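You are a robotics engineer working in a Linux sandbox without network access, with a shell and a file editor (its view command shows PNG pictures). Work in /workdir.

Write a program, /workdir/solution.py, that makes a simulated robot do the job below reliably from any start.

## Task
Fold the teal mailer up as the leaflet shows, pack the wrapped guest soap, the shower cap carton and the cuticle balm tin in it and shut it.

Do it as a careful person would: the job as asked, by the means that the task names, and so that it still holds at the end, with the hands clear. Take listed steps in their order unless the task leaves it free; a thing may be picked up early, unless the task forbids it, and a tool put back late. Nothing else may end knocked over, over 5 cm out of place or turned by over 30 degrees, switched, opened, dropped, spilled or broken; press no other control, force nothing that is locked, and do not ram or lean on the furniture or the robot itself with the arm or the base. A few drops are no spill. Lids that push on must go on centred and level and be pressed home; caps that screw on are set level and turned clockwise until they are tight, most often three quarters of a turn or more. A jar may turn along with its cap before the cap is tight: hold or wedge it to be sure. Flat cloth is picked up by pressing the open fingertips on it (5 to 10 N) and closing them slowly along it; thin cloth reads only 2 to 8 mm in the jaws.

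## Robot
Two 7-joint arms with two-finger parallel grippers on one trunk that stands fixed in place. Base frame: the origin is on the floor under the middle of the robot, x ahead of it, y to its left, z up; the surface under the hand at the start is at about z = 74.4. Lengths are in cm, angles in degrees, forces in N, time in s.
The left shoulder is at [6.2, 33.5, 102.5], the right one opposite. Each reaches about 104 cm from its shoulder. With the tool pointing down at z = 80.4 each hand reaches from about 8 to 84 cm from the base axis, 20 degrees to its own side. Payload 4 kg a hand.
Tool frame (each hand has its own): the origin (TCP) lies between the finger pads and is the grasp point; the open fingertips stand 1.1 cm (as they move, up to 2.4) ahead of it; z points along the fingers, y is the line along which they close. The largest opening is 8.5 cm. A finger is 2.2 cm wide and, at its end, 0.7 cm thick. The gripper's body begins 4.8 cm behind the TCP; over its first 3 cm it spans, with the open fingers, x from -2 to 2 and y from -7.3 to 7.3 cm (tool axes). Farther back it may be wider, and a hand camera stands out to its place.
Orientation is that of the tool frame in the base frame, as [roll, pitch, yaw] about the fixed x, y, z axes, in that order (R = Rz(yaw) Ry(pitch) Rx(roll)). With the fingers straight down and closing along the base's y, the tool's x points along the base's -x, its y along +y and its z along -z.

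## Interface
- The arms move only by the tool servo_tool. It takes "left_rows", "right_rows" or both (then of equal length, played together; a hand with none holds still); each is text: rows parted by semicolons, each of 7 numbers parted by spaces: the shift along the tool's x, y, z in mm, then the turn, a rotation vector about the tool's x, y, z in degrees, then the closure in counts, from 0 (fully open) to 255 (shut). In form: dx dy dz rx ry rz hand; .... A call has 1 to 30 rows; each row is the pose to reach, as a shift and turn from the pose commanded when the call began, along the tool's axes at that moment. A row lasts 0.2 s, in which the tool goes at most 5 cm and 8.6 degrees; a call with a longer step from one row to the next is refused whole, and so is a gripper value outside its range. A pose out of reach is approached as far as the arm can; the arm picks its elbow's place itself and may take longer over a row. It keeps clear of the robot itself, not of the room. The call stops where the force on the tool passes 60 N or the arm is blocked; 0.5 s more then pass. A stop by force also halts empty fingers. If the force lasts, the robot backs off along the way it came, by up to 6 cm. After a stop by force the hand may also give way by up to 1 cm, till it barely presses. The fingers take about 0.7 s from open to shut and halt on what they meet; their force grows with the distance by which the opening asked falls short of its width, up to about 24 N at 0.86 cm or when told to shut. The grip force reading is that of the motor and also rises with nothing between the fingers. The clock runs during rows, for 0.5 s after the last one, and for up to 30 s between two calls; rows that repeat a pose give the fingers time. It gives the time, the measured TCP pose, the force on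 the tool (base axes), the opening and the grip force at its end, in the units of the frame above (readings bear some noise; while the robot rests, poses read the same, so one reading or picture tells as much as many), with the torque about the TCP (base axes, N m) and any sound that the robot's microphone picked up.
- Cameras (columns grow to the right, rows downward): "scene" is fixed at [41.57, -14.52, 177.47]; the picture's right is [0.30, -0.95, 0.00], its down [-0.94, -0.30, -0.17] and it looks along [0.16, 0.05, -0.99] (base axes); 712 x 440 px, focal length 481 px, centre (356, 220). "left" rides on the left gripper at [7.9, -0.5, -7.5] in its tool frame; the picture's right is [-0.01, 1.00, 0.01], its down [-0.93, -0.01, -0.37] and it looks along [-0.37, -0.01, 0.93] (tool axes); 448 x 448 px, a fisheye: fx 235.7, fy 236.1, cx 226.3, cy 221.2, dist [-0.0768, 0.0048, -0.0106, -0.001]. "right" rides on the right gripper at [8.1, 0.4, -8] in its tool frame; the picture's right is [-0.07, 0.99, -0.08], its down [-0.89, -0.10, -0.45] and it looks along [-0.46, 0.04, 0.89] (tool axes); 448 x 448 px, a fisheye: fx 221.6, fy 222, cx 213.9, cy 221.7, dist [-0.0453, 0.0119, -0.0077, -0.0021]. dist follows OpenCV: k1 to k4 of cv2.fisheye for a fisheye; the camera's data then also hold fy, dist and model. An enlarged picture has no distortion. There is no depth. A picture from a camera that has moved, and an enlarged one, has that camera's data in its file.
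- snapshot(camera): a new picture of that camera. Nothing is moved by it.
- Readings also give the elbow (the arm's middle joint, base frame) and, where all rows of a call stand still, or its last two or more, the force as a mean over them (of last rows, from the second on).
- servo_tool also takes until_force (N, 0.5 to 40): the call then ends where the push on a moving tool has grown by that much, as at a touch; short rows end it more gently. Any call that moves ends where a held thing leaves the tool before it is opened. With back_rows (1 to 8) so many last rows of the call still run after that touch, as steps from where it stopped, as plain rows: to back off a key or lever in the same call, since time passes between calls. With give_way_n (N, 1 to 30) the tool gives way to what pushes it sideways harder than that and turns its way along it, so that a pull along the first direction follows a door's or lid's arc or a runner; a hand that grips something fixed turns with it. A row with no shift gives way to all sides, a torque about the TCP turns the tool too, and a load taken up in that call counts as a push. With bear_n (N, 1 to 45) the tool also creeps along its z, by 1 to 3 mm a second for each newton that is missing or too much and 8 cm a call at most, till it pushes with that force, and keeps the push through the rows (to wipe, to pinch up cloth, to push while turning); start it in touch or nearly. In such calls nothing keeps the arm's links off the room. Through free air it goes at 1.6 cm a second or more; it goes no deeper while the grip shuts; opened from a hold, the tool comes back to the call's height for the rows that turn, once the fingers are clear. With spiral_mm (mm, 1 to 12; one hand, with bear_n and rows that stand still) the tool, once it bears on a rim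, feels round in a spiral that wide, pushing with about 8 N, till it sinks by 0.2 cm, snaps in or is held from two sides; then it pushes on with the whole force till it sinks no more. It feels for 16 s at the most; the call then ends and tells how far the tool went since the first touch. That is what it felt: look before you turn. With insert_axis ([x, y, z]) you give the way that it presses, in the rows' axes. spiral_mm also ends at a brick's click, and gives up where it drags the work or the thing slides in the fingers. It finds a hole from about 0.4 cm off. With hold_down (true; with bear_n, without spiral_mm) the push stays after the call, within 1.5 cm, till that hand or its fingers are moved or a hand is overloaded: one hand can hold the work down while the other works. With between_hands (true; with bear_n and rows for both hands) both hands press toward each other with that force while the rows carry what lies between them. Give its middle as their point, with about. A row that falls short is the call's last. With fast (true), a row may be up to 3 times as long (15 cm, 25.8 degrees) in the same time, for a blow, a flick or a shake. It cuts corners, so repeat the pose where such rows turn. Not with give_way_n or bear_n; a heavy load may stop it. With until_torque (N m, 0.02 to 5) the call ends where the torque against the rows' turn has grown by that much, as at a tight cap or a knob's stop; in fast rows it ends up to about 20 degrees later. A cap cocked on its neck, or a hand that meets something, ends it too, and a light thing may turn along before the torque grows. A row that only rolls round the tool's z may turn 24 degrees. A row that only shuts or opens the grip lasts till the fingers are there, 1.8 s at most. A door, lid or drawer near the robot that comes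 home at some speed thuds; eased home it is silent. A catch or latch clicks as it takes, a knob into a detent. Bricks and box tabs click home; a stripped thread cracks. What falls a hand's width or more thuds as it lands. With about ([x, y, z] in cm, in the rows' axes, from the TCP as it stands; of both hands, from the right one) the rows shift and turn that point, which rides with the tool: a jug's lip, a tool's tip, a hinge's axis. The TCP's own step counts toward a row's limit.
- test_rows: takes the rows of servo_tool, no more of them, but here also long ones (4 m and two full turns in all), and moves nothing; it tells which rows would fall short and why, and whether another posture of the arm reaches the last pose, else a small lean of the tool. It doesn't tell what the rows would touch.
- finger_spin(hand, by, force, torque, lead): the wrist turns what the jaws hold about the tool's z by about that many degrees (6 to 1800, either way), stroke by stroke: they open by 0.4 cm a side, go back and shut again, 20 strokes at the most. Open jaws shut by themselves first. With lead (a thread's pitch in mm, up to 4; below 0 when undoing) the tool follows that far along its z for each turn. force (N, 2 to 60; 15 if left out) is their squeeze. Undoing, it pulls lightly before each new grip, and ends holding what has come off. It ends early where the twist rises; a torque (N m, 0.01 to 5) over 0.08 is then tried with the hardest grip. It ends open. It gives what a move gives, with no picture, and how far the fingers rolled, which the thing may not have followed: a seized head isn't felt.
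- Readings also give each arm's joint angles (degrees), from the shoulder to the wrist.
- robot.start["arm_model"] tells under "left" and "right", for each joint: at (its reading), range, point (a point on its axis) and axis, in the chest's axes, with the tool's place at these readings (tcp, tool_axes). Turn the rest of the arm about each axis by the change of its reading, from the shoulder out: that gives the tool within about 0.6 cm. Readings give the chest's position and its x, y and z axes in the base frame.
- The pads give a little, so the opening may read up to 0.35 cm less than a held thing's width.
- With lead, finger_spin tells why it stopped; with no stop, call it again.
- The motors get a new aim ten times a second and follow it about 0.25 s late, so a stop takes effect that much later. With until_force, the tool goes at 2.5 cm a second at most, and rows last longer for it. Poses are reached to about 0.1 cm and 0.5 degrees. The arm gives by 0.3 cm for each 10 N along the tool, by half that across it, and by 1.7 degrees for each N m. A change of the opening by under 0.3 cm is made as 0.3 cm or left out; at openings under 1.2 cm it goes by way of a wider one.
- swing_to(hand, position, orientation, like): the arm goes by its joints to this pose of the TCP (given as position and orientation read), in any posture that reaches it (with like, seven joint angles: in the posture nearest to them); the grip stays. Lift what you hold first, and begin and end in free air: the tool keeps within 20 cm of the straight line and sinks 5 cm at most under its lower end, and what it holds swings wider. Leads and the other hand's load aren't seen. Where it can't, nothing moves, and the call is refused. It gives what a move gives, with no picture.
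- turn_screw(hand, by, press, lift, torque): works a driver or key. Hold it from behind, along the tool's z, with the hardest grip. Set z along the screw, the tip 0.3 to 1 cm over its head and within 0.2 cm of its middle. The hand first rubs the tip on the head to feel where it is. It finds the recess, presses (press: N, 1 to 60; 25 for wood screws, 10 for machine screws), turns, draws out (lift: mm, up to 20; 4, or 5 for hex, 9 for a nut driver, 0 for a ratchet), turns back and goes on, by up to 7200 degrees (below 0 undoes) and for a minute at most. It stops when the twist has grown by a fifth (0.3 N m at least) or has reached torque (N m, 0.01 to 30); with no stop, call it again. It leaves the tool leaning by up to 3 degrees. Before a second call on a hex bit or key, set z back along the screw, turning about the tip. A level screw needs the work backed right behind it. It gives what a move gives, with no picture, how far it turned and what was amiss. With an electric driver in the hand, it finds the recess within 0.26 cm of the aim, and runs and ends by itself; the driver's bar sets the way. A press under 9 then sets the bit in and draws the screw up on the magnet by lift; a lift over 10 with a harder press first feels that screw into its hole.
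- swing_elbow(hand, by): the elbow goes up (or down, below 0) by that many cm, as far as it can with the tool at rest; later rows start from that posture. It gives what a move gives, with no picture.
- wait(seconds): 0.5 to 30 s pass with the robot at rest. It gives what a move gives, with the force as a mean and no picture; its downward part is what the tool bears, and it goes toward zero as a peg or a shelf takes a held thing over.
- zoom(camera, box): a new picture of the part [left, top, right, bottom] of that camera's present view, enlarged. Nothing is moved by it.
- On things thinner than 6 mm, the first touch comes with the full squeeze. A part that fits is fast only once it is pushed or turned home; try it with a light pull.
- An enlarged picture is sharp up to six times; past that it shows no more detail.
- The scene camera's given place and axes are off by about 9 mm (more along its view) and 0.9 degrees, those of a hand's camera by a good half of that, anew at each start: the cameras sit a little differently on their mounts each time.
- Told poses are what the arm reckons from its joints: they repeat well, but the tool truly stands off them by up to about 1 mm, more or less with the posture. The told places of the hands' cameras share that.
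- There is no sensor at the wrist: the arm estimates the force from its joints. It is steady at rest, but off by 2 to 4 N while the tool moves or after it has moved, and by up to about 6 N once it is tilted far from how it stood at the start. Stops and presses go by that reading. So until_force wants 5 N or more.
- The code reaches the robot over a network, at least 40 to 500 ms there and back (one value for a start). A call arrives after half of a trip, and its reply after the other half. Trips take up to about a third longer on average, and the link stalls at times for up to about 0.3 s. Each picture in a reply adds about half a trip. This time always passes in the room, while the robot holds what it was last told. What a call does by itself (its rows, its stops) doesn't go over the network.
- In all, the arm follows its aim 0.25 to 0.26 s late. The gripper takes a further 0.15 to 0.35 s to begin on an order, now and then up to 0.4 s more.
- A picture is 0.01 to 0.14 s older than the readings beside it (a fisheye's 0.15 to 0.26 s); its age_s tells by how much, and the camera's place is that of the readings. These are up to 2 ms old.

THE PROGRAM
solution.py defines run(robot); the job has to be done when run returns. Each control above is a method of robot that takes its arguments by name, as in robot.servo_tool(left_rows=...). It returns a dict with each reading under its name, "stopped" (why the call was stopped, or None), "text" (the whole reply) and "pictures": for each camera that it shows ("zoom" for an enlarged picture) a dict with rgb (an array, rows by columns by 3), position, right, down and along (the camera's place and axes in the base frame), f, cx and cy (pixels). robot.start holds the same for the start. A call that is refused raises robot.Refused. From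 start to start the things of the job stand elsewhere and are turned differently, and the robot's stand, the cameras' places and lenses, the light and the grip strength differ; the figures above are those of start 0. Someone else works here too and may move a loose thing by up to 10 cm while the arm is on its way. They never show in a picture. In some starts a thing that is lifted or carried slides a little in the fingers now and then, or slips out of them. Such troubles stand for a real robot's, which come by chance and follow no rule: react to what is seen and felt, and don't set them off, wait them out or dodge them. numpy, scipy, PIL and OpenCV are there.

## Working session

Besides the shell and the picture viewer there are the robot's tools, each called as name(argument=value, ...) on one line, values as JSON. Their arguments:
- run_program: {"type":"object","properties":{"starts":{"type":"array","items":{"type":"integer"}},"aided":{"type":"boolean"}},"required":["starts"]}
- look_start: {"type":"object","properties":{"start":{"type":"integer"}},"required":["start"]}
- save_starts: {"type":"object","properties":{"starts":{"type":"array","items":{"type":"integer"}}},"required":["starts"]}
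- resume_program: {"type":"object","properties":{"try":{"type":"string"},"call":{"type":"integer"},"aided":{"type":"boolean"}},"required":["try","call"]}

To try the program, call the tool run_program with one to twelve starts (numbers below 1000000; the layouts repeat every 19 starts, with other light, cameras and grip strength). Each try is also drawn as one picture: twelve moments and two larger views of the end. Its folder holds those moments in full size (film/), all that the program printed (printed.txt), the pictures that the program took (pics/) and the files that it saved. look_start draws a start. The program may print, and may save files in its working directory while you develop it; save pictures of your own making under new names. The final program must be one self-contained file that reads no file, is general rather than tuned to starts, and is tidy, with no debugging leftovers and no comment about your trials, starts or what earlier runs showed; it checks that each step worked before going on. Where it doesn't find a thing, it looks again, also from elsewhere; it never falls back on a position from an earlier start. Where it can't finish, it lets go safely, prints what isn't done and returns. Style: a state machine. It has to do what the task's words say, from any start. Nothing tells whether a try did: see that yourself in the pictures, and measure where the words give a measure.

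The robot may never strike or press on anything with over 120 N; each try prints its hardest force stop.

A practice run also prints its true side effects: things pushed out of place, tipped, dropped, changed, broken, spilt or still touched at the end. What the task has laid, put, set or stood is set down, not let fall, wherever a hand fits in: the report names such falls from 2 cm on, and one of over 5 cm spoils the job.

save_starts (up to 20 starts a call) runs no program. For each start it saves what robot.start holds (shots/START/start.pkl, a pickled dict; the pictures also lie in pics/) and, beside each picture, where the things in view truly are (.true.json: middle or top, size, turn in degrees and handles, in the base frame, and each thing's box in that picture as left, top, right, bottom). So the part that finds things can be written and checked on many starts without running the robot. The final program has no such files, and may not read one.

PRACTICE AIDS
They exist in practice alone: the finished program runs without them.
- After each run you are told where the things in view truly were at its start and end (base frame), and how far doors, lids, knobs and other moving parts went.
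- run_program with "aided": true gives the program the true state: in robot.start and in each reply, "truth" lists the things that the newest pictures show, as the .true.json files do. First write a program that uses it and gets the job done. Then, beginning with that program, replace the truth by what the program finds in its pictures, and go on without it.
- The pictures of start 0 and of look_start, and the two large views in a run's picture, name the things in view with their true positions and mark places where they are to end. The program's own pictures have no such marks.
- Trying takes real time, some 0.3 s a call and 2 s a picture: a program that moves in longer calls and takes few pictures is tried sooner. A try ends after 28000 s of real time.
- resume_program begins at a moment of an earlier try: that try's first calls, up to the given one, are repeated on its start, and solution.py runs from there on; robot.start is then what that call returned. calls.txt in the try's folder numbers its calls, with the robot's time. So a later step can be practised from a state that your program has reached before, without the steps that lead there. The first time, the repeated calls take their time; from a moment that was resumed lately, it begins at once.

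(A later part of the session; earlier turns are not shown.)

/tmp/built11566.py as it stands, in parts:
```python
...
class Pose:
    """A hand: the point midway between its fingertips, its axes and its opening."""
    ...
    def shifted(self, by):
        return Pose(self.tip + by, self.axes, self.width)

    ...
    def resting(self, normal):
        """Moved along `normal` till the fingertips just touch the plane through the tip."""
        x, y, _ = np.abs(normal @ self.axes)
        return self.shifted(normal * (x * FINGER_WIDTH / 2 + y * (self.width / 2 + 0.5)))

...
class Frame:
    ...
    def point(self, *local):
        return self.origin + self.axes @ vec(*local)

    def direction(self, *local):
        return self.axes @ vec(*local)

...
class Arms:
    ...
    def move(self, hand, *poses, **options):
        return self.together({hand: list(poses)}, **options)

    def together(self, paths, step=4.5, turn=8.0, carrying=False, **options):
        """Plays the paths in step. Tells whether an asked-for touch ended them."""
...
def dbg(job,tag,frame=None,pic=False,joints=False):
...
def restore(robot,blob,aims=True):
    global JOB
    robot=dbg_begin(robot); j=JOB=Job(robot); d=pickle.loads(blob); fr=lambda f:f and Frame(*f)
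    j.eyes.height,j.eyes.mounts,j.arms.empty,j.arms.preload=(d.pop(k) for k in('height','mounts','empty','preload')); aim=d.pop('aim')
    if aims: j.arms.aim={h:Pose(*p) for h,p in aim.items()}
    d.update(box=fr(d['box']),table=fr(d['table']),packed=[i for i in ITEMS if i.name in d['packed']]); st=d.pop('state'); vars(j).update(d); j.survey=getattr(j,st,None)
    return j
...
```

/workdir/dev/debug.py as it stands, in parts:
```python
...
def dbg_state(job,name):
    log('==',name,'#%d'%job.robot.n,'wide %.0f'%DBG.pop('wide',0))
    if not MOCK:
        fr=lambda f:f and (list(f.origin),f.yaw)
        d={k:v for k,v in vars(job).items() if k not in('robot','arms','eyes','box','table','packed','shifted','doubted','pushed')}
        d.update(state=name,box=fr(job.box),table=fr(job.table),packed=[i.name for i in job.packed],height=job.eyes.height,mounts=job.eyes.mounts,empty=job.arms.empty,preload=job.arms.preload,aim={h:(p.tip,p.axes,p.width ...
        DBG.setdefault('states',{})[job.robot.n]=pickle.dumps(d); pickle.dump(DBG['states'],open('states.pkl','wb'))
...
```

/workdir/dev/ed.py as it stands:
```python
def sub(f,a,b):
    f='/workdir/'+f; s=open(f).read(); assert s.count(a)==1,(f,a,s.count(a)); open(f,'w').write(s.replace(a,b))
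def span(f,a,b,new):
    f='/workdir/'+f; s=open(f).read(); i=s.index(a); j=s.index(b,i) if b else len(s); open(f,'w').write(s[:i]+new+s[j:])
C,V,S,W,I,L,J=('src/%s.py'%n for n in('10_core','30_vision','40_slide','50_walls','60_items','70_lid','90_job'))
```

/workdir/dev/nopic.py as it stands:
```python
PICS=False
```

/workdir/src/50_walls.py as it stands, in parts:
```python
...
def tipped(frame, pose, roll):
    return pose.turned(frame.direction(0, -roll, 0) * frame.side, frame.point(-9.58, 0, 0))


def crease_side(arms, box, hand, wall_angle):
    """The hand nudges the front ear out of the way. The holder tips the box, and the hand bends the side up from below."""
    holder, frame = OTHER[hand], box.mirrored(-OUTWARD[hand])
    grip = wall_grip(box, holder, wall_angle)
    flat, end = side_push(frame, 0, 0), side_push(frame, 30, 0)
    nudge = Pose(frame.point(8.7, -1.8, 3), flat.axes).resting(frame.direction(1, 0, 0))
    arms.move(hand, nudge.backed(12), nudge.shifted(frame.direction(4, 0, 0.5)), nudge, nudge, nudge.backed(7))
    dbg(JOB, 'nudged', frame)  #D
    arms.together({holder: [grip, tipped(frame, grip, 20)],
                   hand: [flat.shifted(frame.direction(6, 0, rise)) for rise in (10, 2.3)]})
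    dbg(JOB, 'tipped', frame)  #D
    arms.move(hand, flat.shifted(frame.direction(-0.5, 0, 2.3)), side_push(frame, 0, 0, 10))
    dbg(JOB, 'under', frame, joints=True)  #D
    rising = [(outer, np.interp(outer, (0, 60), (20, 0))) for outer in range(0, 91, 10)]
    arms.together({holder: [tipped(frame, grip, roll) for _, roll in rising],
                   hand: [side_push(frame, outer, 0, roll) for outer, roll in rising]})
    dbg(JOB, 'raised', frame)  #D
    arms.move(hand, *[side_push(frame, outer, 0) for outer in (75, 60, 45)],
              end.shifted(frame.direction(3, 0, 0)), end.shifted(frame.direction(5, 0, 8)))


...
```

```bash
cd /workdir; cat dev/R; cat dev/r1.py | head -20; cd dev; ./M nopic.py "layout=17,muc=.27,quiet=1" > /tmp/a1.txt 2>&1; grep -A3 "^nudged" /tmp/a1.txt | cut -c1-260; grep -c SETBACK /tmp/a1.txt
```

```text
#!/usr/bin/env python3
"""R run call exp.py : build with the saved job state of that run embedded as BLOB"""
import sys,glob,pickle,os
os.system('/workdir/dev/B '+sys.argv[3]); S=pickle.load(open(glob.glob('/workdir/runs/%s*/states.pkl'%sys.argv[1])[0],'rb'))
open('/workdir/solution.py','a').write('\nBLOB=%r\n'%S[int(sys.argv[2])])
def run(robot):
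    j=restore(robot,BLOB,False); A=j.arms; h='right'; F=j.box.mirrored(-OUTWARD[h])
    def d(t):
        j.robot.snapshot(camera='scene'); log(t,'w%.2f'%(A.width(h)),np.round(F.local(A.measured(h).tip),2).tolist(),A.force(h)@F.axes,'L',A.force('left')[2],[TRUTH[n]['now'] for n in(h+' outer wall',h+' wall top',h+' inner wall','front wall','back wall') if n in TRUTH])
    P=lambda z,w,v=2,lean=41:F.pose((9.33,v,z),90,lean,-90,w)
    A.aim[h]=P(1.2,0,1.5,32); d('start')
    A.move('left',A.aim['left'].raised(.5)); d('eased')
    A.move('left',A.aim['left'].raised(.2)); d('eased')
    for w in (.63,):
        A.move(h,*[A.aim[h].opened(w)]*4); d('relaxed %.2f'%w)
        A.move(h,P(1.6,w),turn=3); d('leant')
        for z in (1.2,.95,.7,.45):
            if A.clicks<2: A.move(h,P(z,w),step=.2); d('z %.2f'%z)
nudged |M[0.1 0. 0.2] -0 1 bw=57 fw=89 lbe=89 lfe=88 l=-2 rbe=88 rfe=90  >> l.pad0/fw:24 l.pad1/fw:24 r.pad1/rfe:1 WARN {'r:swing': 'dev4 sink4 [-57  38 -77  93  17  71  51]', 'r:j4': 145.0, 'r:spin': 54.9, 'r:j5': 175.0, 'r:j7': 175.0}
tipped |M[-0.7 -0. 3.4] -0 19 bw=58 fw=69 lbe=88 lfe=88 low=19 l=-2 rbe=89 rfe=89 row=-1  >> l.pad0/fw:24 l.pad1/fw:24 WARN {'r:j7': 174.2, 'r:wide': 63.3}
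under |M[-0.7 -0. 3.4] -0 19 bw=58 fw=69 lbe=88 lfe=88 low=19 l=-2 rbe=89 rfe=89 row=-1  >> l.pad0/fw:24 l.pad1/fw:24 WARN {'r:wide': 60.4, 'r:j7': 173.6}
raised |M[-0. -0. 0.2] 0 1 bw=57 fw=69 lbe=88 lfe=88 low=2 l=-2 rbe=89 rfe=88 riw=5 row=88 rwt=6  >> l.pad0/fw:24 l.pad1/fw:24 r.pad1/riw:1 WARN {'r:wide': 62.4, 'r:j7': 169.6, 'r:j5': 175.0}
--
nudged |M[-0. 0. 0.1] 0 0 bw=84 fw=90 lbe=89 lfe=90 low=2 rbe=89 rfe=89 riw=92 row=90 rwt=88  >> l.pad0/lfe:0 r.pad0/fw:24 r.pad1/fw:24 WARN {'l:j4': 145.0, 'l:spin': 55.1, 'l:j5': 175.0, 'l:j7': 175.0}
tipped |M[-0.7 0. 3.3] 0 19 bw=84 fw=84 lbe=89 lfe=89 low=3 rbe=89 rfe=89 riw=92 row=90 rwt=88  >> r.pad0/fw:24 r.pad1/fw:24 WARN {'l:j7': 174.4, 'l:wide': 63.4, 'r:wide': 64.0}
under |M[-0.7 0. 3.3] 0 19 bw=84 fw=84 lbe=89 lfe=89 low=3 rbe=89 rfe=89 riw=92 row=90 rwt=88  >> r.pad0/fw:24 r.pad1/fw:24 WARN {'l:wide': 60.5, 'l:j7': 173.7}
raised |M[-0.1 0. 0.1] 0 0 bw=84 fw=84 lbe=89 lfe=89 liw=5 low=87 lwt=6 rbe=90 rfe=89 riw=92 row=90 rwt=88  >> l.pad0/liw:1 r.pad0/fw:24 r.pad1/fw:24 WARN {'l:wide': 62.5, 'l:j7': 169.8, 'r:wide': 64.0, 'l:j5': 175.0}
1
```

```bash
cd /workdir/dev; python3 - <<'EOF'
from ed import *
span(W,'''    nudge = Pose(''','''    dbg(JOB, 'tipped', frame)''','''    above, beside = (flat.shifted(frame.direction(6, 0, rise)) for rise in (10, 2.3))
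    before, nudge = (Pose(frame.point(u, -1.3, z), flat.axes).resting(frame.axes[:, 0]) for u, z in ((13, 4), (8.7, 3)))
    arms.move(hand, above, before, nudge, nudge, before, above)
    dbg(JOB, 'nudged', frame)  #D
    arms.together({holder: [grip, tipped(frame, grip, 20)], hand: [above, beside]})
''')
EOF
grep -n -A22 "^def crease_side" ../src/50_walls.py;  ./M nopic.py "layout=17,muc=.27,quiet=1" > /tmp/a1.txt 2>&1; grep -A3 "^nudged" /tmp/a1.txt | cut -c1-260; grep -c SETBACK /tmp/a1.txt
```

```text
115:def crease_side(arms, box, hand, wall_angle):
116-    """The hand nudges the front ear out of the way. The holder tips the box, and the hand bends the side up from below."""
117-    holder, frame = OTHER[hand], box.mirrored(-OUTWARD[hand])
118-    grip = wall_grip(box, holder, wall_angle)
119-    flat, end = side_push(frame, 0, 0), side_push(frame, 30, 0)
120-    above, beside = (flat.shifted(frame.direction(6, 0, rise)) for rise in (10, 2.3))
121-    before, nudge = (Pose(frame.point(u, -1.3, z), flat.axes).resting(frame.axes[:, 0]) for u, z in ((13, 4), (8.7, 3)))
122-    arms.move(hand, above, before, nudge, nudge, before, above)
123-    dbg(JOB, 'nudged', frame)  #D
124-    arms.together({holder: [grip, tipped(frame, grip, 20)], hand: [above, beside]})
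125-    dbg(JOB, 'tipped', frame)  #D
126-    arms.move(hand, flat.shifted(frame.direction(-0.5, 0, 2.3)), side_push(frame, 0, 0, 10))
127-    dbg(JOB, 'under', frame, joints=True)  #D
128-    rising = [(outer, np.interp(outer, (0, 60), (20, 0))) for outer in range(0, 91, 10)]
129-    arms.together({holder: [tipped(frame, grip, roll) for _, roll in rising],
130-                   hand: [side_push(frame, outer, 0, roll) for outer, roll in rising]})
131-    dbg(JOB, 'raised', frame)  #D
132-    arms.move(hand, *[side_push(frame, outer, 0) for outer in (75, 60, 45)],
133-              end.shifted(frame.direction(3, 0, 0)), end.shifted(frame.direction(5, 0, 8)))
134-
135-
136-def from_the_side(box, hand, *tips):
137-    return [box.mirrored(-OUTWARD[hand]).pose(tip, 180, 70, 0, WIDE_OPEN) for tip in tips]
nudged |M[0.1 0. 0.2] -0 1 bw=57 fw=89 lbe=89 lfe=88 l=-2 rbe=88 rfe=89  >> l.pad0/fw:24 l.pad1/fw:24 r.pad1/rfe:0 WARN {'r:swing': 'dev4 sink4 [-57  38 -77  93  17  71  51]'}
tipped |M[-0.7 -0. 3.4] -0 19 bw=58 fw=69 lbe=88 lfe=88 low=19 l=-2 rbe=89 rfe=89 row=-1  >> l.pad0/fw:24 l.pad1/fw:24
under |M[-0.7 -0. 3.4] -0 19 bw=58 fw=69 lbe=88 lfe=88 low=19 l=-2 rbe=89 rfe=89 row=-1  >> l.pad0/fw:24 l.pad1/fw:24
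raised |M[-0. -0. 0.2] 0 1 bw=57 fw=69 lbe=88 lfe=88 low=2 l=-2 rbe=89 rfe=88 riw=5 row=88 rwt=6  >> l.pad0/fw:24 l.pad1/fw:24 r.pad1/riw:1
--
nudged |M[-0.1 0. 0.1] 0 0 bw=84 fw=90 lbe=89 lfe=89 low=2 rbe=89 rfe=89 riw=92 row=90 rwt=88  >> r.pad0/fw:24 r.pad1/fw:24
tipped |M[-0.7 0. 3.3] 0 19 bw=84 fw=84 lbe=89 lfe=89 low=3 rbe=89 rfe=89 riw=92 row=90 rwt=88  >> r.pad0/fw:24 r.pad1/fw:24 WARN {'r:wide': 64.1}
under |M[-0.7 0. 3.3] 0 19 bw=84 fw=84 lbe=89 lfe=89 low=3 rbe=89 rfe=89 riw=92 row=90 rwt=88  >> r.pad0/fw:24 r.pad1/fw:24
raised |M[-0.1 0. 0.1] 0 0 bw=84 fw=84 lbe=89 lfe=89 liw=5 low=87 lwt=6 rbe=89 rfe=89 riw=92 row=90 rwt=88  >> l.pad0/liw:1 r.pad0/fw:24 r.pad1/fw:24 WARN {'r:wide': 64.1}
1
```

```bash
cd /workdir; cat > dev/r2.py <<'EOF'
PICS=False
def run(robot):
    j=restore(robot,BLOB); j.packed={}; j.run()
EOF
dev/R 055_start46 236 r2.py; sed -n 236,238p runs/055_start46/calls.txt | cut -c1-100
```

```text
236 409.1 s servo_tool
237 411.1 s servo_tool
238 414.6 s servo_tool
```

resume_program(try="055_start46", call=236, aided=true)

```text
start 46: the program crashed; ended at 410 s after 1 calls; force stops 0; side effects: guest box front is still touched; guest box left inner is still touched; picture: runs/056_start46/film.png
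truly, at the start (base frame, cm): teal mailer middle [37.1, -28.1, 74.2], turned -84.0 degrees; wrapped guest soap middle [39.7, -50.3, 75.1], turned 2.0 degrees; teal mailer inside top [37.5, -28.1, 74.3], turned -84.0 degrees; shower cap carton middle [53.0, -44.3, 74.9], turned -80.0 degrees; cuticle balm tin middle [44.0, -3.6, 74.9], turned 104.0 degrees; teal mailer left inner wall middle [35.2, -9.5, 74.2], turned to 0.0 degrees (shut 90.0, open 0.0); teal mailer left wall top middle [35.5, -12.6, 74.2], turned to 0.0 degrees (shut 90.0, open 0.0); teal mailer left outer wall middle [35.8, -15.7, 74.2], turned to -0.0 degrees (shut 90.0, open 0.0); teal mailer left back ear middle [44.2, -15.5, 74.2], turned to 0.0 degrees (shut 90.0, open 0.0); teal mailer left front ear middle [27.6, -17.2, 74.2], turned to -0.0 degrees (shut 90.0, open 0.0); teal mailer left lid wing middle [53.0, -15.5, 74.2], turned to 0.0 degrees (shut 90.0, open 0.0); teal mailer right inner wall middle [39.0, -46.7, 74.2], turned to -0.0 degrees (shut 90.0, open 0.0); teal mailer right wall top middle [38.7, -43.7, 74.2], turned to -0.0 degrees (shut 90.0, open 0.0); teal mailer right outer wall middle [38.4, -40.6, 74.2], turned to -0.0 degrees (shut 90.0, open 0.0); teal mailer right front ear middle [30.0, -40.7, 74.2], turned to -0.0 degrees (shut 90.0, open 0.0); teal mailer right back ear middle [46.6, -39.0, 74.2], turned to 0.0 degrees (shut 90.0, open 0.0)
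truly, at the end (base frame, cm): teal mailer middle [51.2, 5.5, 74.2], turned -90.0 degrees; wrapped guest soap middle [28.1, -54.9, 74.9], turned 4.0 degrees; teal mailer inside top [51.6, 5.5, 74.3], turned -90.0 degrees; shower cap carton middle [48.2, -55.2, 74.9], turned -79.0 degrees; cuticle balm tin middle [37.8, -55.0, 74.9], turned 105.0 degrees; teal mailer left front ear middle [48.1, 14.9, 77.0], turned to 89.5 degrees (shut 90.0, open 0.0); teal mailer left wall top middle [51.2, 14.9, 80.0], turned to 88.7 degrees (shut 90.0, open 0.0); teal mailer left inner wall middle [51.2, 14.6, 77.2], turned to 91.6 degrees (shut 90.0, open 0.0); teal mailer left outer wall middle [51.2, 15.1, 77.1], turned to 89.6 degrees (shut 90.0, open 0.0); teal mailer front wall middle [45.6, 5.5, 77.1], turned to 89.5 degrees (shut 90.0, open 0.0); teal mailer left back ear middle [54.5, 14.8, 77.0], turned to 89.5 degrees (shut 90.0, open 0.0); teal mailer left lid wing middle [57.5, 16.4, 85.6], turned to -0.8 degrees (shut 90.0, open 0.0); teal mailer back wall middle [56.9, 5.5, 77.1], turned to 87.3 degrees (shut 90.0, open 0.0); teal mailer lid middle [57.4, 5.5, 85.5], turned to -1.1 degrees (shut 90.0, open 0.0); teal mailer right front ear middle [48.0, -4.1, 77.0], turned to 83.6 degrees (shut 90.0, open 0.0); teal mailer right back ear middle [54.4, -4.0, 77.1], turned to 87.4 degrees (shut 90.0, open 0.0)
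truly, parts that move: teal mailer left inner wall turns from 90 (shut) to 0 (open) degrees: 0 at the start, 0 to 106.9 on the way, 91.6 at the end; teal mailer left wall top turns from 90 (shut) to 0 (open) degrees: 0 at the start, 0 to 103 on the way, 88.7 at the end; teal mailer left outer wall turns from 90 (shut) to 0 (open) degrees: -0 at the start, -1.1 to 90.4 on the way, 89.6 at the end; teal mailer left back ear turns from 90 (shut) to 0 (open) degrees: 0 at the start, -0.1 to 172 on the way, 89.5 at the end; teal mailer left front ear turns from 90 (shut) to 0 (open) degrees: -0 at the start, -0 to 168.5 on the way, 89.5 at the end; teal mailer left lid wing turns from 90 (shut) to 0 (open) degrees: 0 at the start, -0.8 to 0.4 on the way, -0.8 at the end; teal mailer right inner wall turns from 90 (shut) to 0 (open) degrees: -0 at the start, -0 to 0.1 on the way, 0 at the end; teal mailer right wall top turns from 90 (shut) to 0 (open) degrees: -0 at the start, -0.1 to 0.1 on the way, 0.1 at the end
Traceback (most recent call last):
  File "solution.py", line 1647, in run
    j=restore(robot,BLOB); j.packed={}; j.run()
                                        ~~~~~^^
  File "solution.py", line 1174, in run
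    dbg_state(self, state.__name__)  #D
    ~~~~~~~~~^^^^^^^^^^^^^^^^^^^^^^
  File "solution.py", line 1633, in dbg_state
    DBG.setdefault('states',{})[job.robot.n]=pickle.dumps(d); pickle.dump(DBG['states'],open('states.pkl','wb'))
                                             ~~~~~~~~~~~~^^^
_pickle.PicklingError: Can't pickle <class '<run_path>.Job'>: import of module '<run_path>' failed
```

```bash
cd /workdir; sed -i "s/'doubted','pushed')/'doubted','pushed','survey')/" dev/debug.py; dev/B nopic.py
```

```text
(no output)
```

run_program(starts=[46,47,48,49,50,51,52,53,54,55,56], aided=true)

```text
start 46: the program ran to its end; ended at 818 s after 469 calls; force stops 0; side effects: none; picture: runs/057_start46/film.png
truly, at the start (base frame, cm): teal mailer middle [37.1, -28.1, 74.2], turned -84.0 degrees; wrapped guest soap middle [39.7, -50.3, 75.1], turned 2.0 degrees; teal mailer inside top [37.5, -28.1, 74.3], turned -84.0 degrees; shower cap carton middle [53.0, -44.3, 74.9], turned -80.0 degrees; cuticle balm tin middle [44.0, -3.6, 74.9], turned 104.0 degrees; teal mailer left inner wall middle [35.2, -9.5, 74.2], turned to 0.0 degrees (shut 90.0, open 0.0); teal mailer left wall top middle [35.5, -12.6, 74.2], turned to 0.0 degrees (shut 90.0, open 0.0); teal mailer left outer wall middle [35.8, -15.7, 74.2], turned to -0.0 degrees (shut 90.0, open 0.0); teal mailer left back ear middle [44.2, -15.5, 74.2], turned to 0.0 degrees (shut 90.0, open 0.0); teal mailer left front ear middle [27.6, -17.2, 74.2], turned to -0.0 degrees (shut 90.0, open 0.0); teal mailer left lid wing middle [53.0, -15.5, 74.2], turned to 0.0 degrees (shut 90.0, open 0.0); teal mailer right inner wall middle [39.0, -46.7, 74.2], turned to -0.0 degrees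 (shut 90.0, open 0.0); teal mailer right wall top middle [38.7, -43.7, 74.2], turned to -0.0 degrees (shut 90.0, open 0.0); teal mailer right outer wall middle [38.4, -40.6, 74.2], turned to -0.0 degrees (shut 90.0, open 0.0); teal mailer right front ear middle [30.0, -40.7, 74.2], turned to -0.0 degrees (shut 90.0, open 0.0); teal mailer right back ear middle [46.6, -39.0, 74.2], turned to 0.0 degrees (shut 90.0, open 0.0)
truly, at the end (base frame, cm): teal mailer middle [57.8, -0.1, 74.2], turned -90.0 degrees; teal mailer right wall top middle [57.8, -9.5, 80.0], turned to 88.1 degrees (shut 90.0, open 0.0); teal mailer left wall top middle [57.8, 9.2, 80.0], turned to 88.0 degrees (shut 90.0, open 0.0); teal mailer right outer wall middle [57.8, -9.7, 77.1], turned to 89.5 degrees (shut 90.0, open 0.0); teal mailer right lid wing middle [57.6, -8.9, 77.7], turned to 88.8 degrees (shut 90.0, open 0.0); teal mailer left lid wing middle [57.7, 8.7, 77.7], turned to 88.2 degrees (shut 90.0, open 0.0); teal mailer left outer wall middle [57.8, 9.5, 77.1], turned to 89.6 degrees (shut 90.0, open 0.0); teal mailer left inner wall middle [57.8, 9.0, 77.2], turned to 92.0 degrees (shut 90.0, open 0.0); leaflet middle [78.1, -36.5, 87.4], turned -111.0 degrees; teal mailer lid middle [57.8, -0.1, 79.9], turned to 89.6 degrees (shut 90.0, open 0.0); teal mailer tuck flap middle [52.4, -0.1, 77.2], turned to 90.0 degrees (shut 90.0, open 0.0); teal mailer front wall middle [52.2, -0.1, 77.1], turned to 89.1 degrees (shut 90.0, open 0.0); teal mailer back wall middle [63.3, -0.1, 77.1], turned to 91.3 degrees (shut 90.0, open 0.0)
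truly, parts that move: teal mailer left inner wall turns from 90 (shut) to 0 (open) degrees: 0 at the start, 0 to 107.8 on the way, 92 at the end; teal mailer left wall top turns from 90 (shut) to 0 (open) degrees: 0 at the start, 0 to 103.4 on the way, 88 at the end; teal mailer left outer wall turns from 90 (shut) to 0 (open) degrees: -0 at the start, -0.8 to 90.4 on the way, 89.6 at the end; teal mailer left back ear turns from 90 (shut) to 0 (open) degrees: 0 at the start, 0 to 172 on the way, 89.5 at the end; teal mailer left front ear turns from 90 (shut) to 0 (open) degrees: -0 at the start, -0 to 172 on the way, 89.5 at the end; teal mailer left lid wing turns from 90 (shut) to 0 (open) degrees: 0 at the start, 0 to 100.2 on the way, 88.2 at the end; teal mailer right inner wall turns from 90 (shut) to 0 (open) degrees: -0 at the start, -0 to 102.7 on the way, 91.4 at the end; teal mailer right wall top turns from 90 (shut) to 0 (open) degrees: -0 at the start, -0 to 103.3 on the way, 88.1 at the end
pack_item: what the hand held has slipped out
The mailer is folded, packed and shut.

start 47: the program ran to its end; ended at 793 s after 455 calls; force stops 0; side effects: none; picture: runs/057_start47/film.png
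truly, at the start (base frame, cm): teal mailer middle [61.8, 7.1, 73.6], turned 66.0 degrees; wrapped guest soap middle [48.1, 44.6, 74.4], turned 78.0 degrees; teal mailer inside top [61.5, 7.3, 73.7], turned 66.0 degrees; shower cap carton middle [68.3, -17.1, 74.4], turned -52.0 degrees; cuticle balm tin middle [48.5, -18.7, 74.4], turned 29.0 degrees; teal mailer right lid wing middle [50.6, 24.0, 73.6], turned to 0.0 degrees (shut 90.0, open 0.0); teal mailer right back ear middle [59.0, 21.3, 73.6], turned to 0.0 degrees (shut 90.0, open 0.0); teal mailer right inner wall middle [69.4, 24.3, 73.6], turned to 0.0 degrees (shut 90.0, open 0.0); teal mailer right wall top middle [68.1, 21.4, 73.6], turned to 0.0 degrees (shut 90.0, open 0.0); teal mailer right outer wall middle [66.9, 18.6, 73.6], turned to -0.0 degrees (shut 90.0, open 0.0); teal mailer lid middle [46.4, 13.9, 73.6], turned to -0.0 degrees (shut 90.0, open 0.0); teal mailer tuck flap middle [39.0, 17.2, 73.6], turned to -0.0 degrees (shut 90.0, open 0.0); teal mailer back wall middle [54.1, 10.6, 73.6], turned to -0.0 degrees (shut 90.0, open 0.0); teal mailer left inner wall middle [54.3, -10.0, 73.6], turned to 0.0 degrees (shut 90.0, open 0.0); teal mailer left wall top middle [55.5, -7.2, 73.6], turned to 0.0 degrees (shut 90.0, open 0.0); teal mailer right front ear middle [74.2, 14.6, 73.6], turned to -0.0 degrees (shut 90.0, open 0.0)
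truly, at the end (base frame, cm): teal mailer middle [57.5, -0.2, 73.6], turned -90.0 degrees; teal mailer inside top [57.9, -0.2, 73.7], turned -90.0 degrees; shower cap carton middle [56.9, 5.6, 74.6], turned -179.0 degrees; teal mailer right wall top middle [57.5, -9.5, 79.4], turned to 88.4 degrees (shut 90.0, open 0.0); teal mailer left wall top middle [57.5, 9.2, 79.5], turned to 87.3 degrees (shut 90.0, open 0.0); teal mailer right front ear middle [54.3, -9.5, 76.4], turned to 89.5 degrees (shut 90.0, open 0.0); teal mailer left front ear middle [54.3, 9.2, 76.4], turned to 89.5 degrees (shut 90.0, open 0.0); teal mailer right lid wing middle [57.3, -9.0, 77.2], turned to 88.1 degrees (shut 90.0, open 0.0); teal mailer right outer wall middle [57.5, -9.8, 76.6], turned to 89.6 degrees (shut 90.0, open 0.0); teal mailer left lid wing middle [57.3, 8.6, 77.2], turned to 88.9 degrees (shut 90.0, open 0.0); teal mailer left outer wall middle [57.5, 9.4, 76.6], turned to 89.5 degrees (shut 90.0, open 0.0); teal mailer right inner wall middle [57.5, -9.3, 76.6], turned to 91.7 degrees (shut 90.0, open 0.0); teal mailer left inner wall middle [57.5, 8.9, 76.6], turned to 92.0 degrees (shut 90.0, open 0.0); teal mailer right back ear middle [60.6, -9.5, 76.3], turned to 89.5 degrees (shut 90.0, open 0.0); teal mailer left back ear middle [60.6, 9.2, 76.3], turned to 89.5 degrees (shut 90.0, open 0.0); teal mailer lid middle [57.5, -0.2, 79.4], turned to 89.2 degrees (shut 90.0, open 0.0)
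truly, parts that move: teal mailer right lid wing turns from 90 (shut) to 0 (open) degrees: 0 at the start, -9.6 to 98 on the way, 88.1 at the end; teal mailer right back ear turns from 90 (shut) to 0 (open) degrees: 0 at the start, 0 to 172 on the way, 89.5 at the end; teal mailer right inner wall turns from 90 (shut) to 0 (open) degrees: 0 at the start, 0 to 101 on the way, 91.7 at the end; teal mailer right wall top turns from 90 (shut) to 0 (open) degrees: 0 at the start, 0 to 101.7 on the way, 88.4 at the end; teal mailer right outer wall turns from 90 (shut) to 0 (open) degrees: -0 at the start, -0.6 to 89.8 on the way, 89.6 at the end; teal mailer lid turns from 90 (shut) to 0 (open) degrees: -0 at the start, -5 to 89.2 on the way, 89.2 at the end; teal mailer tuck flap turns from 90 (shut) to 0 (open) degrees: -0 at the start, -0.1 to 112.7 on the way, 90.4 at the end; teal mailer back wall turns from 90 (shut) to 0 (open) degrees: -0 at the start, -0.2 to 91.3 on the way, 91.3 at the end
make_room: what the hand held has slipped out
The mailer is folded, packed and shut.

start 48: the program ran to its end; ended at 836 s after 405 calls; force stops 0; side effects: none; picture: runs/057_start48/film.png
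truly, at the start (base frame, cm): teal mailer middle [53.0, -24.0, 74.2], turned -118.0 degrees; wrapped guest soap middle [53.0, -57.9, 74.9], turned -144.0 degrees; teal mailer inside top [53.4, -24.2, 74.3], turned -118.0 degrees; shower cap carton middle [67.5, -48.5, 74.9], turned -130.0 degrees; cuticle balm tin middle [62.0, 13.7, 74.9], turned 164.0 degrees; teal mailer left front ear middle [51.3, -9.7, 74.2], turned to -0.0 degrees (shut 90.0, open 0.0); teal mailer front wall middle [45.6, -20.0, 74.2], turned to 0.0 degrees (shut 90.0, open 0.0); teal mailer left outer wall middle [58.9, -13.0, 74.2], turned to -0.0 degrees (shut 90.0, open 0.0); teal mailer left wall top middle [60.4, -10.2, 74.2], turned to 0.0 degrees (shut 90.0, open 0.0); teal mailer left inner wall middle [61.9, -7.5, 74.2], turned to 0.0 degrees (shut 90.0, open 0.0); teal mailer right inner wall middle [44.2, -40.5, 74.2], turned to 0.0 degrees (shut 90.0, open 0.0); teal mailer right wall top middle [45.7, -37.8, 74.2], turned to 0.0 degrees (shut 90.0, open 0.0); teal mailer right outer wall middle [47.1, -35.0, 74.2], turned to 0.0 degrees (shut 90.0, open 0.0); teal mailer right back ear middle [54.8, -38.4, 74.2], turned to 0.0 degrees (shut 90.0, open 0.0); teal mailer right front ear middle [40.1, -30.5, 74.2], turned to -0.0 degrees (shut 90.0, open 0.0); teal mailer right lid wing middle [62.9, -41.7, 74.2], turned to 0.0 degrees (shut 90.0, open 0.0)
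truly, at the end (base frame, cm): teal mailer right wall top middle [57.5, -9.5, 80.0], turned to 87.3 degrees (shut 90.0, open 0.0); teal mailer left wall top middle [57.5, 9.3, 80.0], turned to 88.0 degrees (shut 90.0, open 0.0); teal mailer right lid wing middle [57.3, -8.9, 77.8], turned to 88.9 degrees (shut 90.0, open 0.0); teal mailer right outer wall middle [57.5, -9.7, 77.1], turned to 89.5 degrees (shut 90.0, open 0.0); teal mailer left outer wall middle [57.5, 9.5, 77.1], turned to 89.6 degrees (shut 90.0, open 0.0); teal mailer right inner wall middle [57.5, -9.2, 77.1], turned to 92.0 degrees (shut 90.0, open 0.0); teal mailer left inner wall middle [57.5, 9.1, 77.1], turned to 92.1 degrees (shut 90.0, open 0.0); teal mailer lid middle [57.5, -0.1, 80.0], turned to 88.5 degrees (shut 90.0, open 0.0); teal mailer tuck flap middle [52.0, -0.1, 77.4], turned to 91.0 degrees (shut 90.0, open 0.0); teal mailer front wall middle [51.8, -0.1, 77.0], turned to 89.1 degrees (shut 90.0, open 0.0); teal mailer back wall middle [63.0, -0.1, 77.1], turned to 91.3 degrees (shut 90.0, open 0.0)
truly, parts that move: teal mailer left front ear turns from 90 (shut) to 0 (open) degrees: -0 at the start, -0 to 172 on the way, 89.5 at the end; teal mailer front wall turns from 90 (shut) to 0 (open) degrees: 0 at the start, -49.7 to 132.9 on the way, 89.1 at the end; teal mailer left outer wall turns from 90 (shut) to 0 (open) degrees: -0 at the start, -0.7 to 90.4 on the way, 89.6 at the end; teal mailer left wall top turns from 90 (shut) to 0 (open) degrees: 0 at the start, 0 to 100.8 on the way, 88 at the end; teal mailer left inner wall turns from 90 (shut) to 0 (open) degrees: 0 at the start, 0 to 103.3 on the way, 92.1 at the end; teal mailer right inner wall turns from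 90 (shut) to 0 (open) degrees: 0 at the start, 0 to 107.4 on the way, 92 at the end; teal mailer right wall top turns from 90 (shut) to 0 (open) degrees: 0 at the start, 0 to 101.6 on the way, 87.3 at the end; teal mailer right outer wall turns from 90 (shut) to 0 (open) degrees: 0 at the start, -0.5 to 90.4 on the way, 89.5 at the end
The mailer is folded, packed and shut.

start 49: the program ran to its end; ended at 1919 s after 1277 calls; force stops 0; side effects: none; picture: runs/057_start49/film.png
truly, at the start (base frame, cm): teal mailer middle [54.1, 19.3, 73.7], turned -167.0 degrees; wrapped guest soap middle [67.3, -11.0, 74.4], turned 120.0 degrees; teal mailer inside top [54.2, 18.9, 73.8], turned -167.0 degrees; shower cap carton middle [59.7, -22.9, 74.4], turned -63.0 degrees; cuticle balm tin middle [44.4, 49.1, 74.5], turned -136.0 degrees; teal mailer front wall middle [52.2, 27.6, 73.7], turned to 0.0 degrees (shut 90.0, open 0.0); teal mailer left front ear middle [63.7, 30.1, 73.7], turned to -0.0 degrees (shut 90.0, open 0.0); teal mailer right front ear middle [40.7, 24.8, 73.7], turned to -0.0 degrees (shut 90.0, open 0.0); teal mailer left outer wall middle [66.3, 22.2, 73.7], turned to -0.0 degrees (shut 90.0, open 0.0); teal mailer right lid wing middle [47.4, 0.2, 73.7], turned to 0.0 degrees (shut 90.0, open 0.0); teal mailer left wall top middle [69.4, 22.9, 73.7], turned to 0.0 degrees (shut 90.0, open 0.0); teal mailer right outer wall middle [42.0, 16.5, 73.7], turned to -0.0 degrees (shut 90.0, open 0.0); teal mailer tuck flap middle [59.8, -5.0, 73.7], turned to -0.0 degrees (shut 90.0, open 0.0); teal mailer left inner wall middle [72.4, 23.6, 73.7], turned to 0.0 degrees (shut 90.0, open 0.0); teal mailer right wall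 top middle [38.9, 15.8, 73.7], turned to 0.0 degrees (shut 90.0, open 0.0); teal mailer lid middle [58.0, 2.9, 73.7], turned to -0.0 degrees (shut 90.0, open 0.0)
truly, at the end (base frame, cm): teal mailer middle [47.0, 4.2, 73.7], turned -90.0 degrees; wrapped guest soap middle [46.6, -1.6, 74.6], turned -2.0 degrees; teal mailer inside top [47.4, 4.2, 73.8], turned -90.0 degrees; shower cap carton middle [59.8, -22.9, 74.4], turned -64.0 degrees; cuticle balm tin middle [44.4, 49.1, 74.5], turned -136.0 degrees; teal mailer left lid wing middle [52.8, 15.0, 85.1], turned to 0.3 degrees (shut 90.0, open 0.0); teal mailer left wall top middle [47.0, 13.5, 79.5], turned to 88.6 degrees (shut 90.0, open 0.0); teal mailer tuck flap middle [53.0, 4.1, 93.0], turned to 0.1 degrees (shut 90.0, open 0.0); teal mailer right lid wing middle [52.7, -6.8, 85.1], turned to -1.0 degrees (shut 90.0, open 0.0); teal mailer left outer wall middle [47.0, 13.8, 76.6], turned to 89.6 degrees (shut 90.0, open 0.0); teal mailer left inner wall middle [47.0, 13.3, 76.6], turned to 91.2 degrees (shut 90.0, open 0.0); teal mailer left front ear middle [43.9, 13.6, 76.4], turned to 89.5 degrees (shut 90.0, open 0.0); teal mailer left back ear middle [50.2, 13.5, 76.4], turned to 89.5 degrees (shut 90.0, open 0.0); teal mailer lid middle [52.8, 4.1, 85.0], turned to -1.0 degrees (shut 90.0, open 0.0); teal mailer right wall top middle [46.9, -5.2, 79.5], turned to 88.0 degrees (shut 90.0, open 0.0); teal mailer right outer wall middle [46.9, -5.4, 76.6], turned to 89.6 degrees (shut 90.0, open 0.0)
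truly, parts that move: teal mailer front wall turns from 90 (shut) to 0 (open) degrees: 0 at the start, -50.3 to 134.1 on the way, 90 at the end; teal mailer left front ear turns from 90 (shut) to 0 (open) degrees: -0 at the start, -0 to 172 on the way, 89.5 at the end; teal mailer right front ear turns from 90 (shut) to 0 (open) degrees: -0 at the start, -0 to 172 on the way, 89.5 at the end; teal mailer left outer wall turns from 90 (shut) to 0 (open) degrees: -0 at the start, -0.6 to 90.4 on the way, 89.6 at the end; teal mailer right lid wing turns from 90 (shut) to 0 (open) degrees: 0 at the start, -9.2 to 4.7 on the way, -1 at the end; teal mailer left wall top turns from 90 (shut) to 0 (open) degrees: 0 at the start, 0 to 101.1 on the way, 88.6 at the end; teal mailer right outer wall turns from 90 (shut) to 0 (open) degrees: -0 at the start, -0.9 to 90.1 on the way, 89.6 at the end; teal mailer tuck flap turns from 90 (shut) to 0 (open) degrees: -0 at the start, -0 to 0.1 on the way, 0.1 at the end
make_room: the shower cap carton is not to be found from close by
make_room: the shower cap carton is not to be found from close by
make_room: the shower cap carton is not to be found from close by
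pack_item: the shower cap carton is not to be found from close by
pack_item: the shower cap carton is not to be found from close by
pack_item: the shower cap carton is not to be found from close by
pack_item: the shower cap carton is not to be found from close by
pack_item: the shower cap carton is not to be found from close by
pack_item: the shower cap carton is not to be found from close by
pack_item: the shower cap carton is not to be found from close by
pack_item: the shower cap carton is not to be found from close by
pack_item: the shower cap carton is not to be found from close by
pack_item: the shower cap carton is not to be found from close by
pack_item: the shower cap carton is not to be found from close by
pack_item: the shower cap carton is not to be found from close by
Not done: packing the shower cap carton, packing the cuticle balm tin, shutting the mailer.

start 50: the program ran to its end; ended at 820 s after 411 calls; force stops 0; side effects: none; picture: runs/057_start50/film.png
truly, at the start (base frame, cm): teal mailer middle [45.1, -14.1, 74.4], turned -63.0 degrees; wrapped guest soap middle [53.9, -43.1, 75.1], turned -35.0 degrees; teal mailer inside top [45.5, -14.0, 74.5], turned -63.0 degrees; shower cap carton middle [65.5, 21.5, 75.2], turned 11.0 degrees; cuticle balm tin middle [32.0, -32.8, 75.2], turned -9.0 degrees; teal mailer left back ear middle [47.2, 0.2, 74.4], turned to 0.0 degrees (shut 90.0, open 0.0); teal mailer left wall top middle [38.1, -0.2, 74.4], turned to 0.0 degrees (shut 90.0, open 0.0); teal mailer left inner wall middle [36.7, 2.6, 74.4], turned to 0.0 degrees (shut 90.0, open 0.0); teal mailer left lid wing middle [55.4, 3.3, 74.4], turned to 0.0 degrees (shut 90.0, open 0.0); teal mailer left outer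 wall middle [39.5, -3.0, 74.4], turned to -0.0 degrees (shut 90.0, open 0.0); teal mailer right inner wall middle [53.6, -30.8, 74.4], turned to 0.0 degrees (shut 90.0, open 0.0); teal mailer right wall top middle [52.2, -28.1, 74.4], turned to 0.0 degrees (shut 90.0, open 0.0); teal mailer right front ear middle [43.0, -28.4, 74.4], turned to -0.0 degrees (shut 90.0, open 0.0); teal mailer right outer wall middle [50.8, -25.3, 74.4], turned to 0.0 degrees (shut 90.0, open 0.0); teal mailer back wall middle [52.7, -10.3, 74.4], turned to -0.0 degrees (shut 90.0, open 0.0); teal mailer left front ear middle [32.3, -7.4, 74.4], turned to -0.0 degrees (shut 90.0, open 0.0)
truly, at the end (base frame, cm): teal mailer left wall top middle [57.3, 9.3, 80.2], turned to 87.6 degrees (shut 90.0, open 0.0); teal mailer right wall top middle [57.6, -9.4, 80.2], turned to 88.3 degrees (shut 90.0, open 0.0); teal mailer left outer wall middle [57.3, 9.5, 77.3], turned to 89.6 degrees (shut 90.0, open 0.0); teal mailer left lid wing middle [57.2, 8.7, 78.0], turned to 88.3 degrees (shut 90.0, open 0.0); teal mailer right outer wall middle [57.6, -9.7, 77.3], turned to 89.6 degrees (shut 90.0, open 0.0); teal mailer right lid wing middle [57.4, -8.9, 78.0], turned to 88.2 degrees (shut 90.0, open 0.0); teal mailer left inner wall middle [57.3, 9.0, 77.4], turned to 92.3 degrees (shut 90.0, open 0.0); teal mailer right inner wall middle [57.6, -9.2, 77.4], turned to 91.8 degrees (shut 90.0, open 0.0); teal mailer lid middle [57.4, -0.1, 80.1], turned to 89.7 degrees (shut 90.0, open 0.0); teal mailer tuck flap middle [52.0, -0.2, 77.4], turned to 89.9 degrees (shut 90.0, open 0.0); teal mailer front wall middle [51.8, -0.2, 77.3], turned to 89.1 degrees (shut 90.0, open 0.0); teal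 mailer back wall middle [63.0, 0.0, 77.3], turned to 91.3 degrees (shut 90.0, open 0.0)
truly, parts that move: teal mailer left back ear turns from 90 (shut) to 0 (open) degrees: 0 at the start, -0.1 to 172 on the way, 89.5 at the end; teal mailer left wall top turns from 90 (shut) to 0 (open) degrees: 0 at the start, 0 to 103.3 on the way, 87.6 at the end; teal mailer left inner wall turns from 90 (shut) to 0 (open) degrees: 0 at the start, 0 to 107 on the way, 92.3 at the end; teal mailer left lid wing turns from 90 (shut) to 0 (open) degrees: 0 at the start, -0.8 to 97.7 on the way, 88.3 at the end; teal mailer left outer wall turns from 90 (shut) to 0 (open) degrees: -0 at the start, -0.8 to 90.4 on the way, 89.6 at the end; teal mailer right inner wall turns from 90 (shut) to 0 (open) degrees: 0 at the start, 0 to 102.1 on the way, 91.8 at the end; teal mailer right wall top turns from 90 (shut) to 0 (open) degrees: 0 at the start, 0 to 101.8 on the way, 88.3 at the end; teal mailer right front ear turns from 90 (shut) to 0 (open) degrees: -0 at the start, -0 to 172 on the way, 89.5 at the end
The mailer is folded, packed and shut.

start 51: the program ran to its end; ended at 918 s after 467 calls; force stops 0; side effects: none; picture: runs/057_start51/film.png
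truly, at the start (base frame, cm): teal mailer middle [45.4, 8.3, 73.9], turned 107.0 degrees; wrapped guest soap middle [57.8, -25.5, 74.8], turned 178.0 degrees; teal mailer inside top [45.0, 8.2, 74.0], turned 107.0 degrees; shower cap carton middle [64.7, -23.1, 74.7], turned 91.0 degrees; cuticle balm tin middle [57.5, 25.8, 74.7], turned 90.0 degrees; teal mailer right front ear middle [49.9, 22.0, 73.9], turned to -0.0 degrees (shut 90.0, open 0.0); teal mailer right wall top middle [40.8, 23.2, 73.9], turned to -0.0 degrees (shut 90.0, open 0.0); teal mailer right outer wall middle [41.7, 20.3, 73.9], turned to -0.0 degrees (shut 90.0, open 0.0); teal mailer right inner wall middle [39.9, 26.2, 73.9], turned to 0.0 degrees (shut 90.0, open 0.0); teal mailer front wall middle [53.5, 10.8, 73.9], turned to 0.0 degrees (shut 90.0, open 0.0); teal mailer right back ear middle [34.0, 17.1, 73.9], turned to -0.0 degrees (shut 90.0, open 0.0); teal mailer left inner wall middle [50.9, -9.6, 73.9], turned to -0.0 degrees (shut 90.0, open 0.0); teal mailer left back ear middle [40.9, -5.4, 73.9], turned to 0.0 degrees (shut 90.0, open 0.0); teal mailer left wall top middle [50.0, -6.6, 73.9], turned to -0.0 degrees (shut 90.0, open 0.0); teal mailer left lid wing middle [32.3, -7.1, 73.9], turned to 0.0 degrees (shut 90.0, open 0.0); teal mailer left outer wall middle [49.1, -3.6, 73.9], turned to -0.0 degrees (shut 90.0, open 0.0)
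truly, at the end (base frame, cm): teal mailer left wall top middle [57.2, 9.5, 79.8], turned to 88.0 degrees (shut 90.0, open 0.0); teal mailer right wall top middle [57.4, -9.3, 79.8], turned to 87.9 degrees (shut 90.0, open 0.0); teal mailer left lid wing middle [57.0, 8.9, 77.5], turned to 88.6 degrees (shut 90.0, open 0.0); teal mailer left outer wall middle [57.2, 9.7, 76.9], turned to 89.6 degrees (shut 90.0, open 0.0); teal mailer right lid wing middle [57.2, -8.7, 77.5], turned to 88.9 degrees (shut 90.0, open 0.0); teal mailer right outer wall middle [57.4, -9.5, 76.9], turned to 89.5 degrees (shut 90.0, open 0.0); teal mailer left inner wall middle [57.2, 9.2, 76.9], turned to 91.6 degrees (shut 90.0, open 0.0); teal mailer right inner wall middle [57.4, -9.0, 76.9], turned to 91.5 degrees (shut 90.0, open 0.0); teal mailer lid middle [57.2, 0.1, 79.7], turned to 89.2 degrees (shut 90.0, open 0.0); teal mailer tuck flap middle [51.8, 0.0, 77.0], turned to 90.4 degrees (shut 90.0, open 0.0); teal mailer front wall middle [51.6, 0.0, 76.8], turned to 89.1 degrees (shut 90.0, open 0.0); teal mailer back wall middle [62.8, 0.2, 76.9], turned to 91.3 degrees (shut 90.0, open 0.0)
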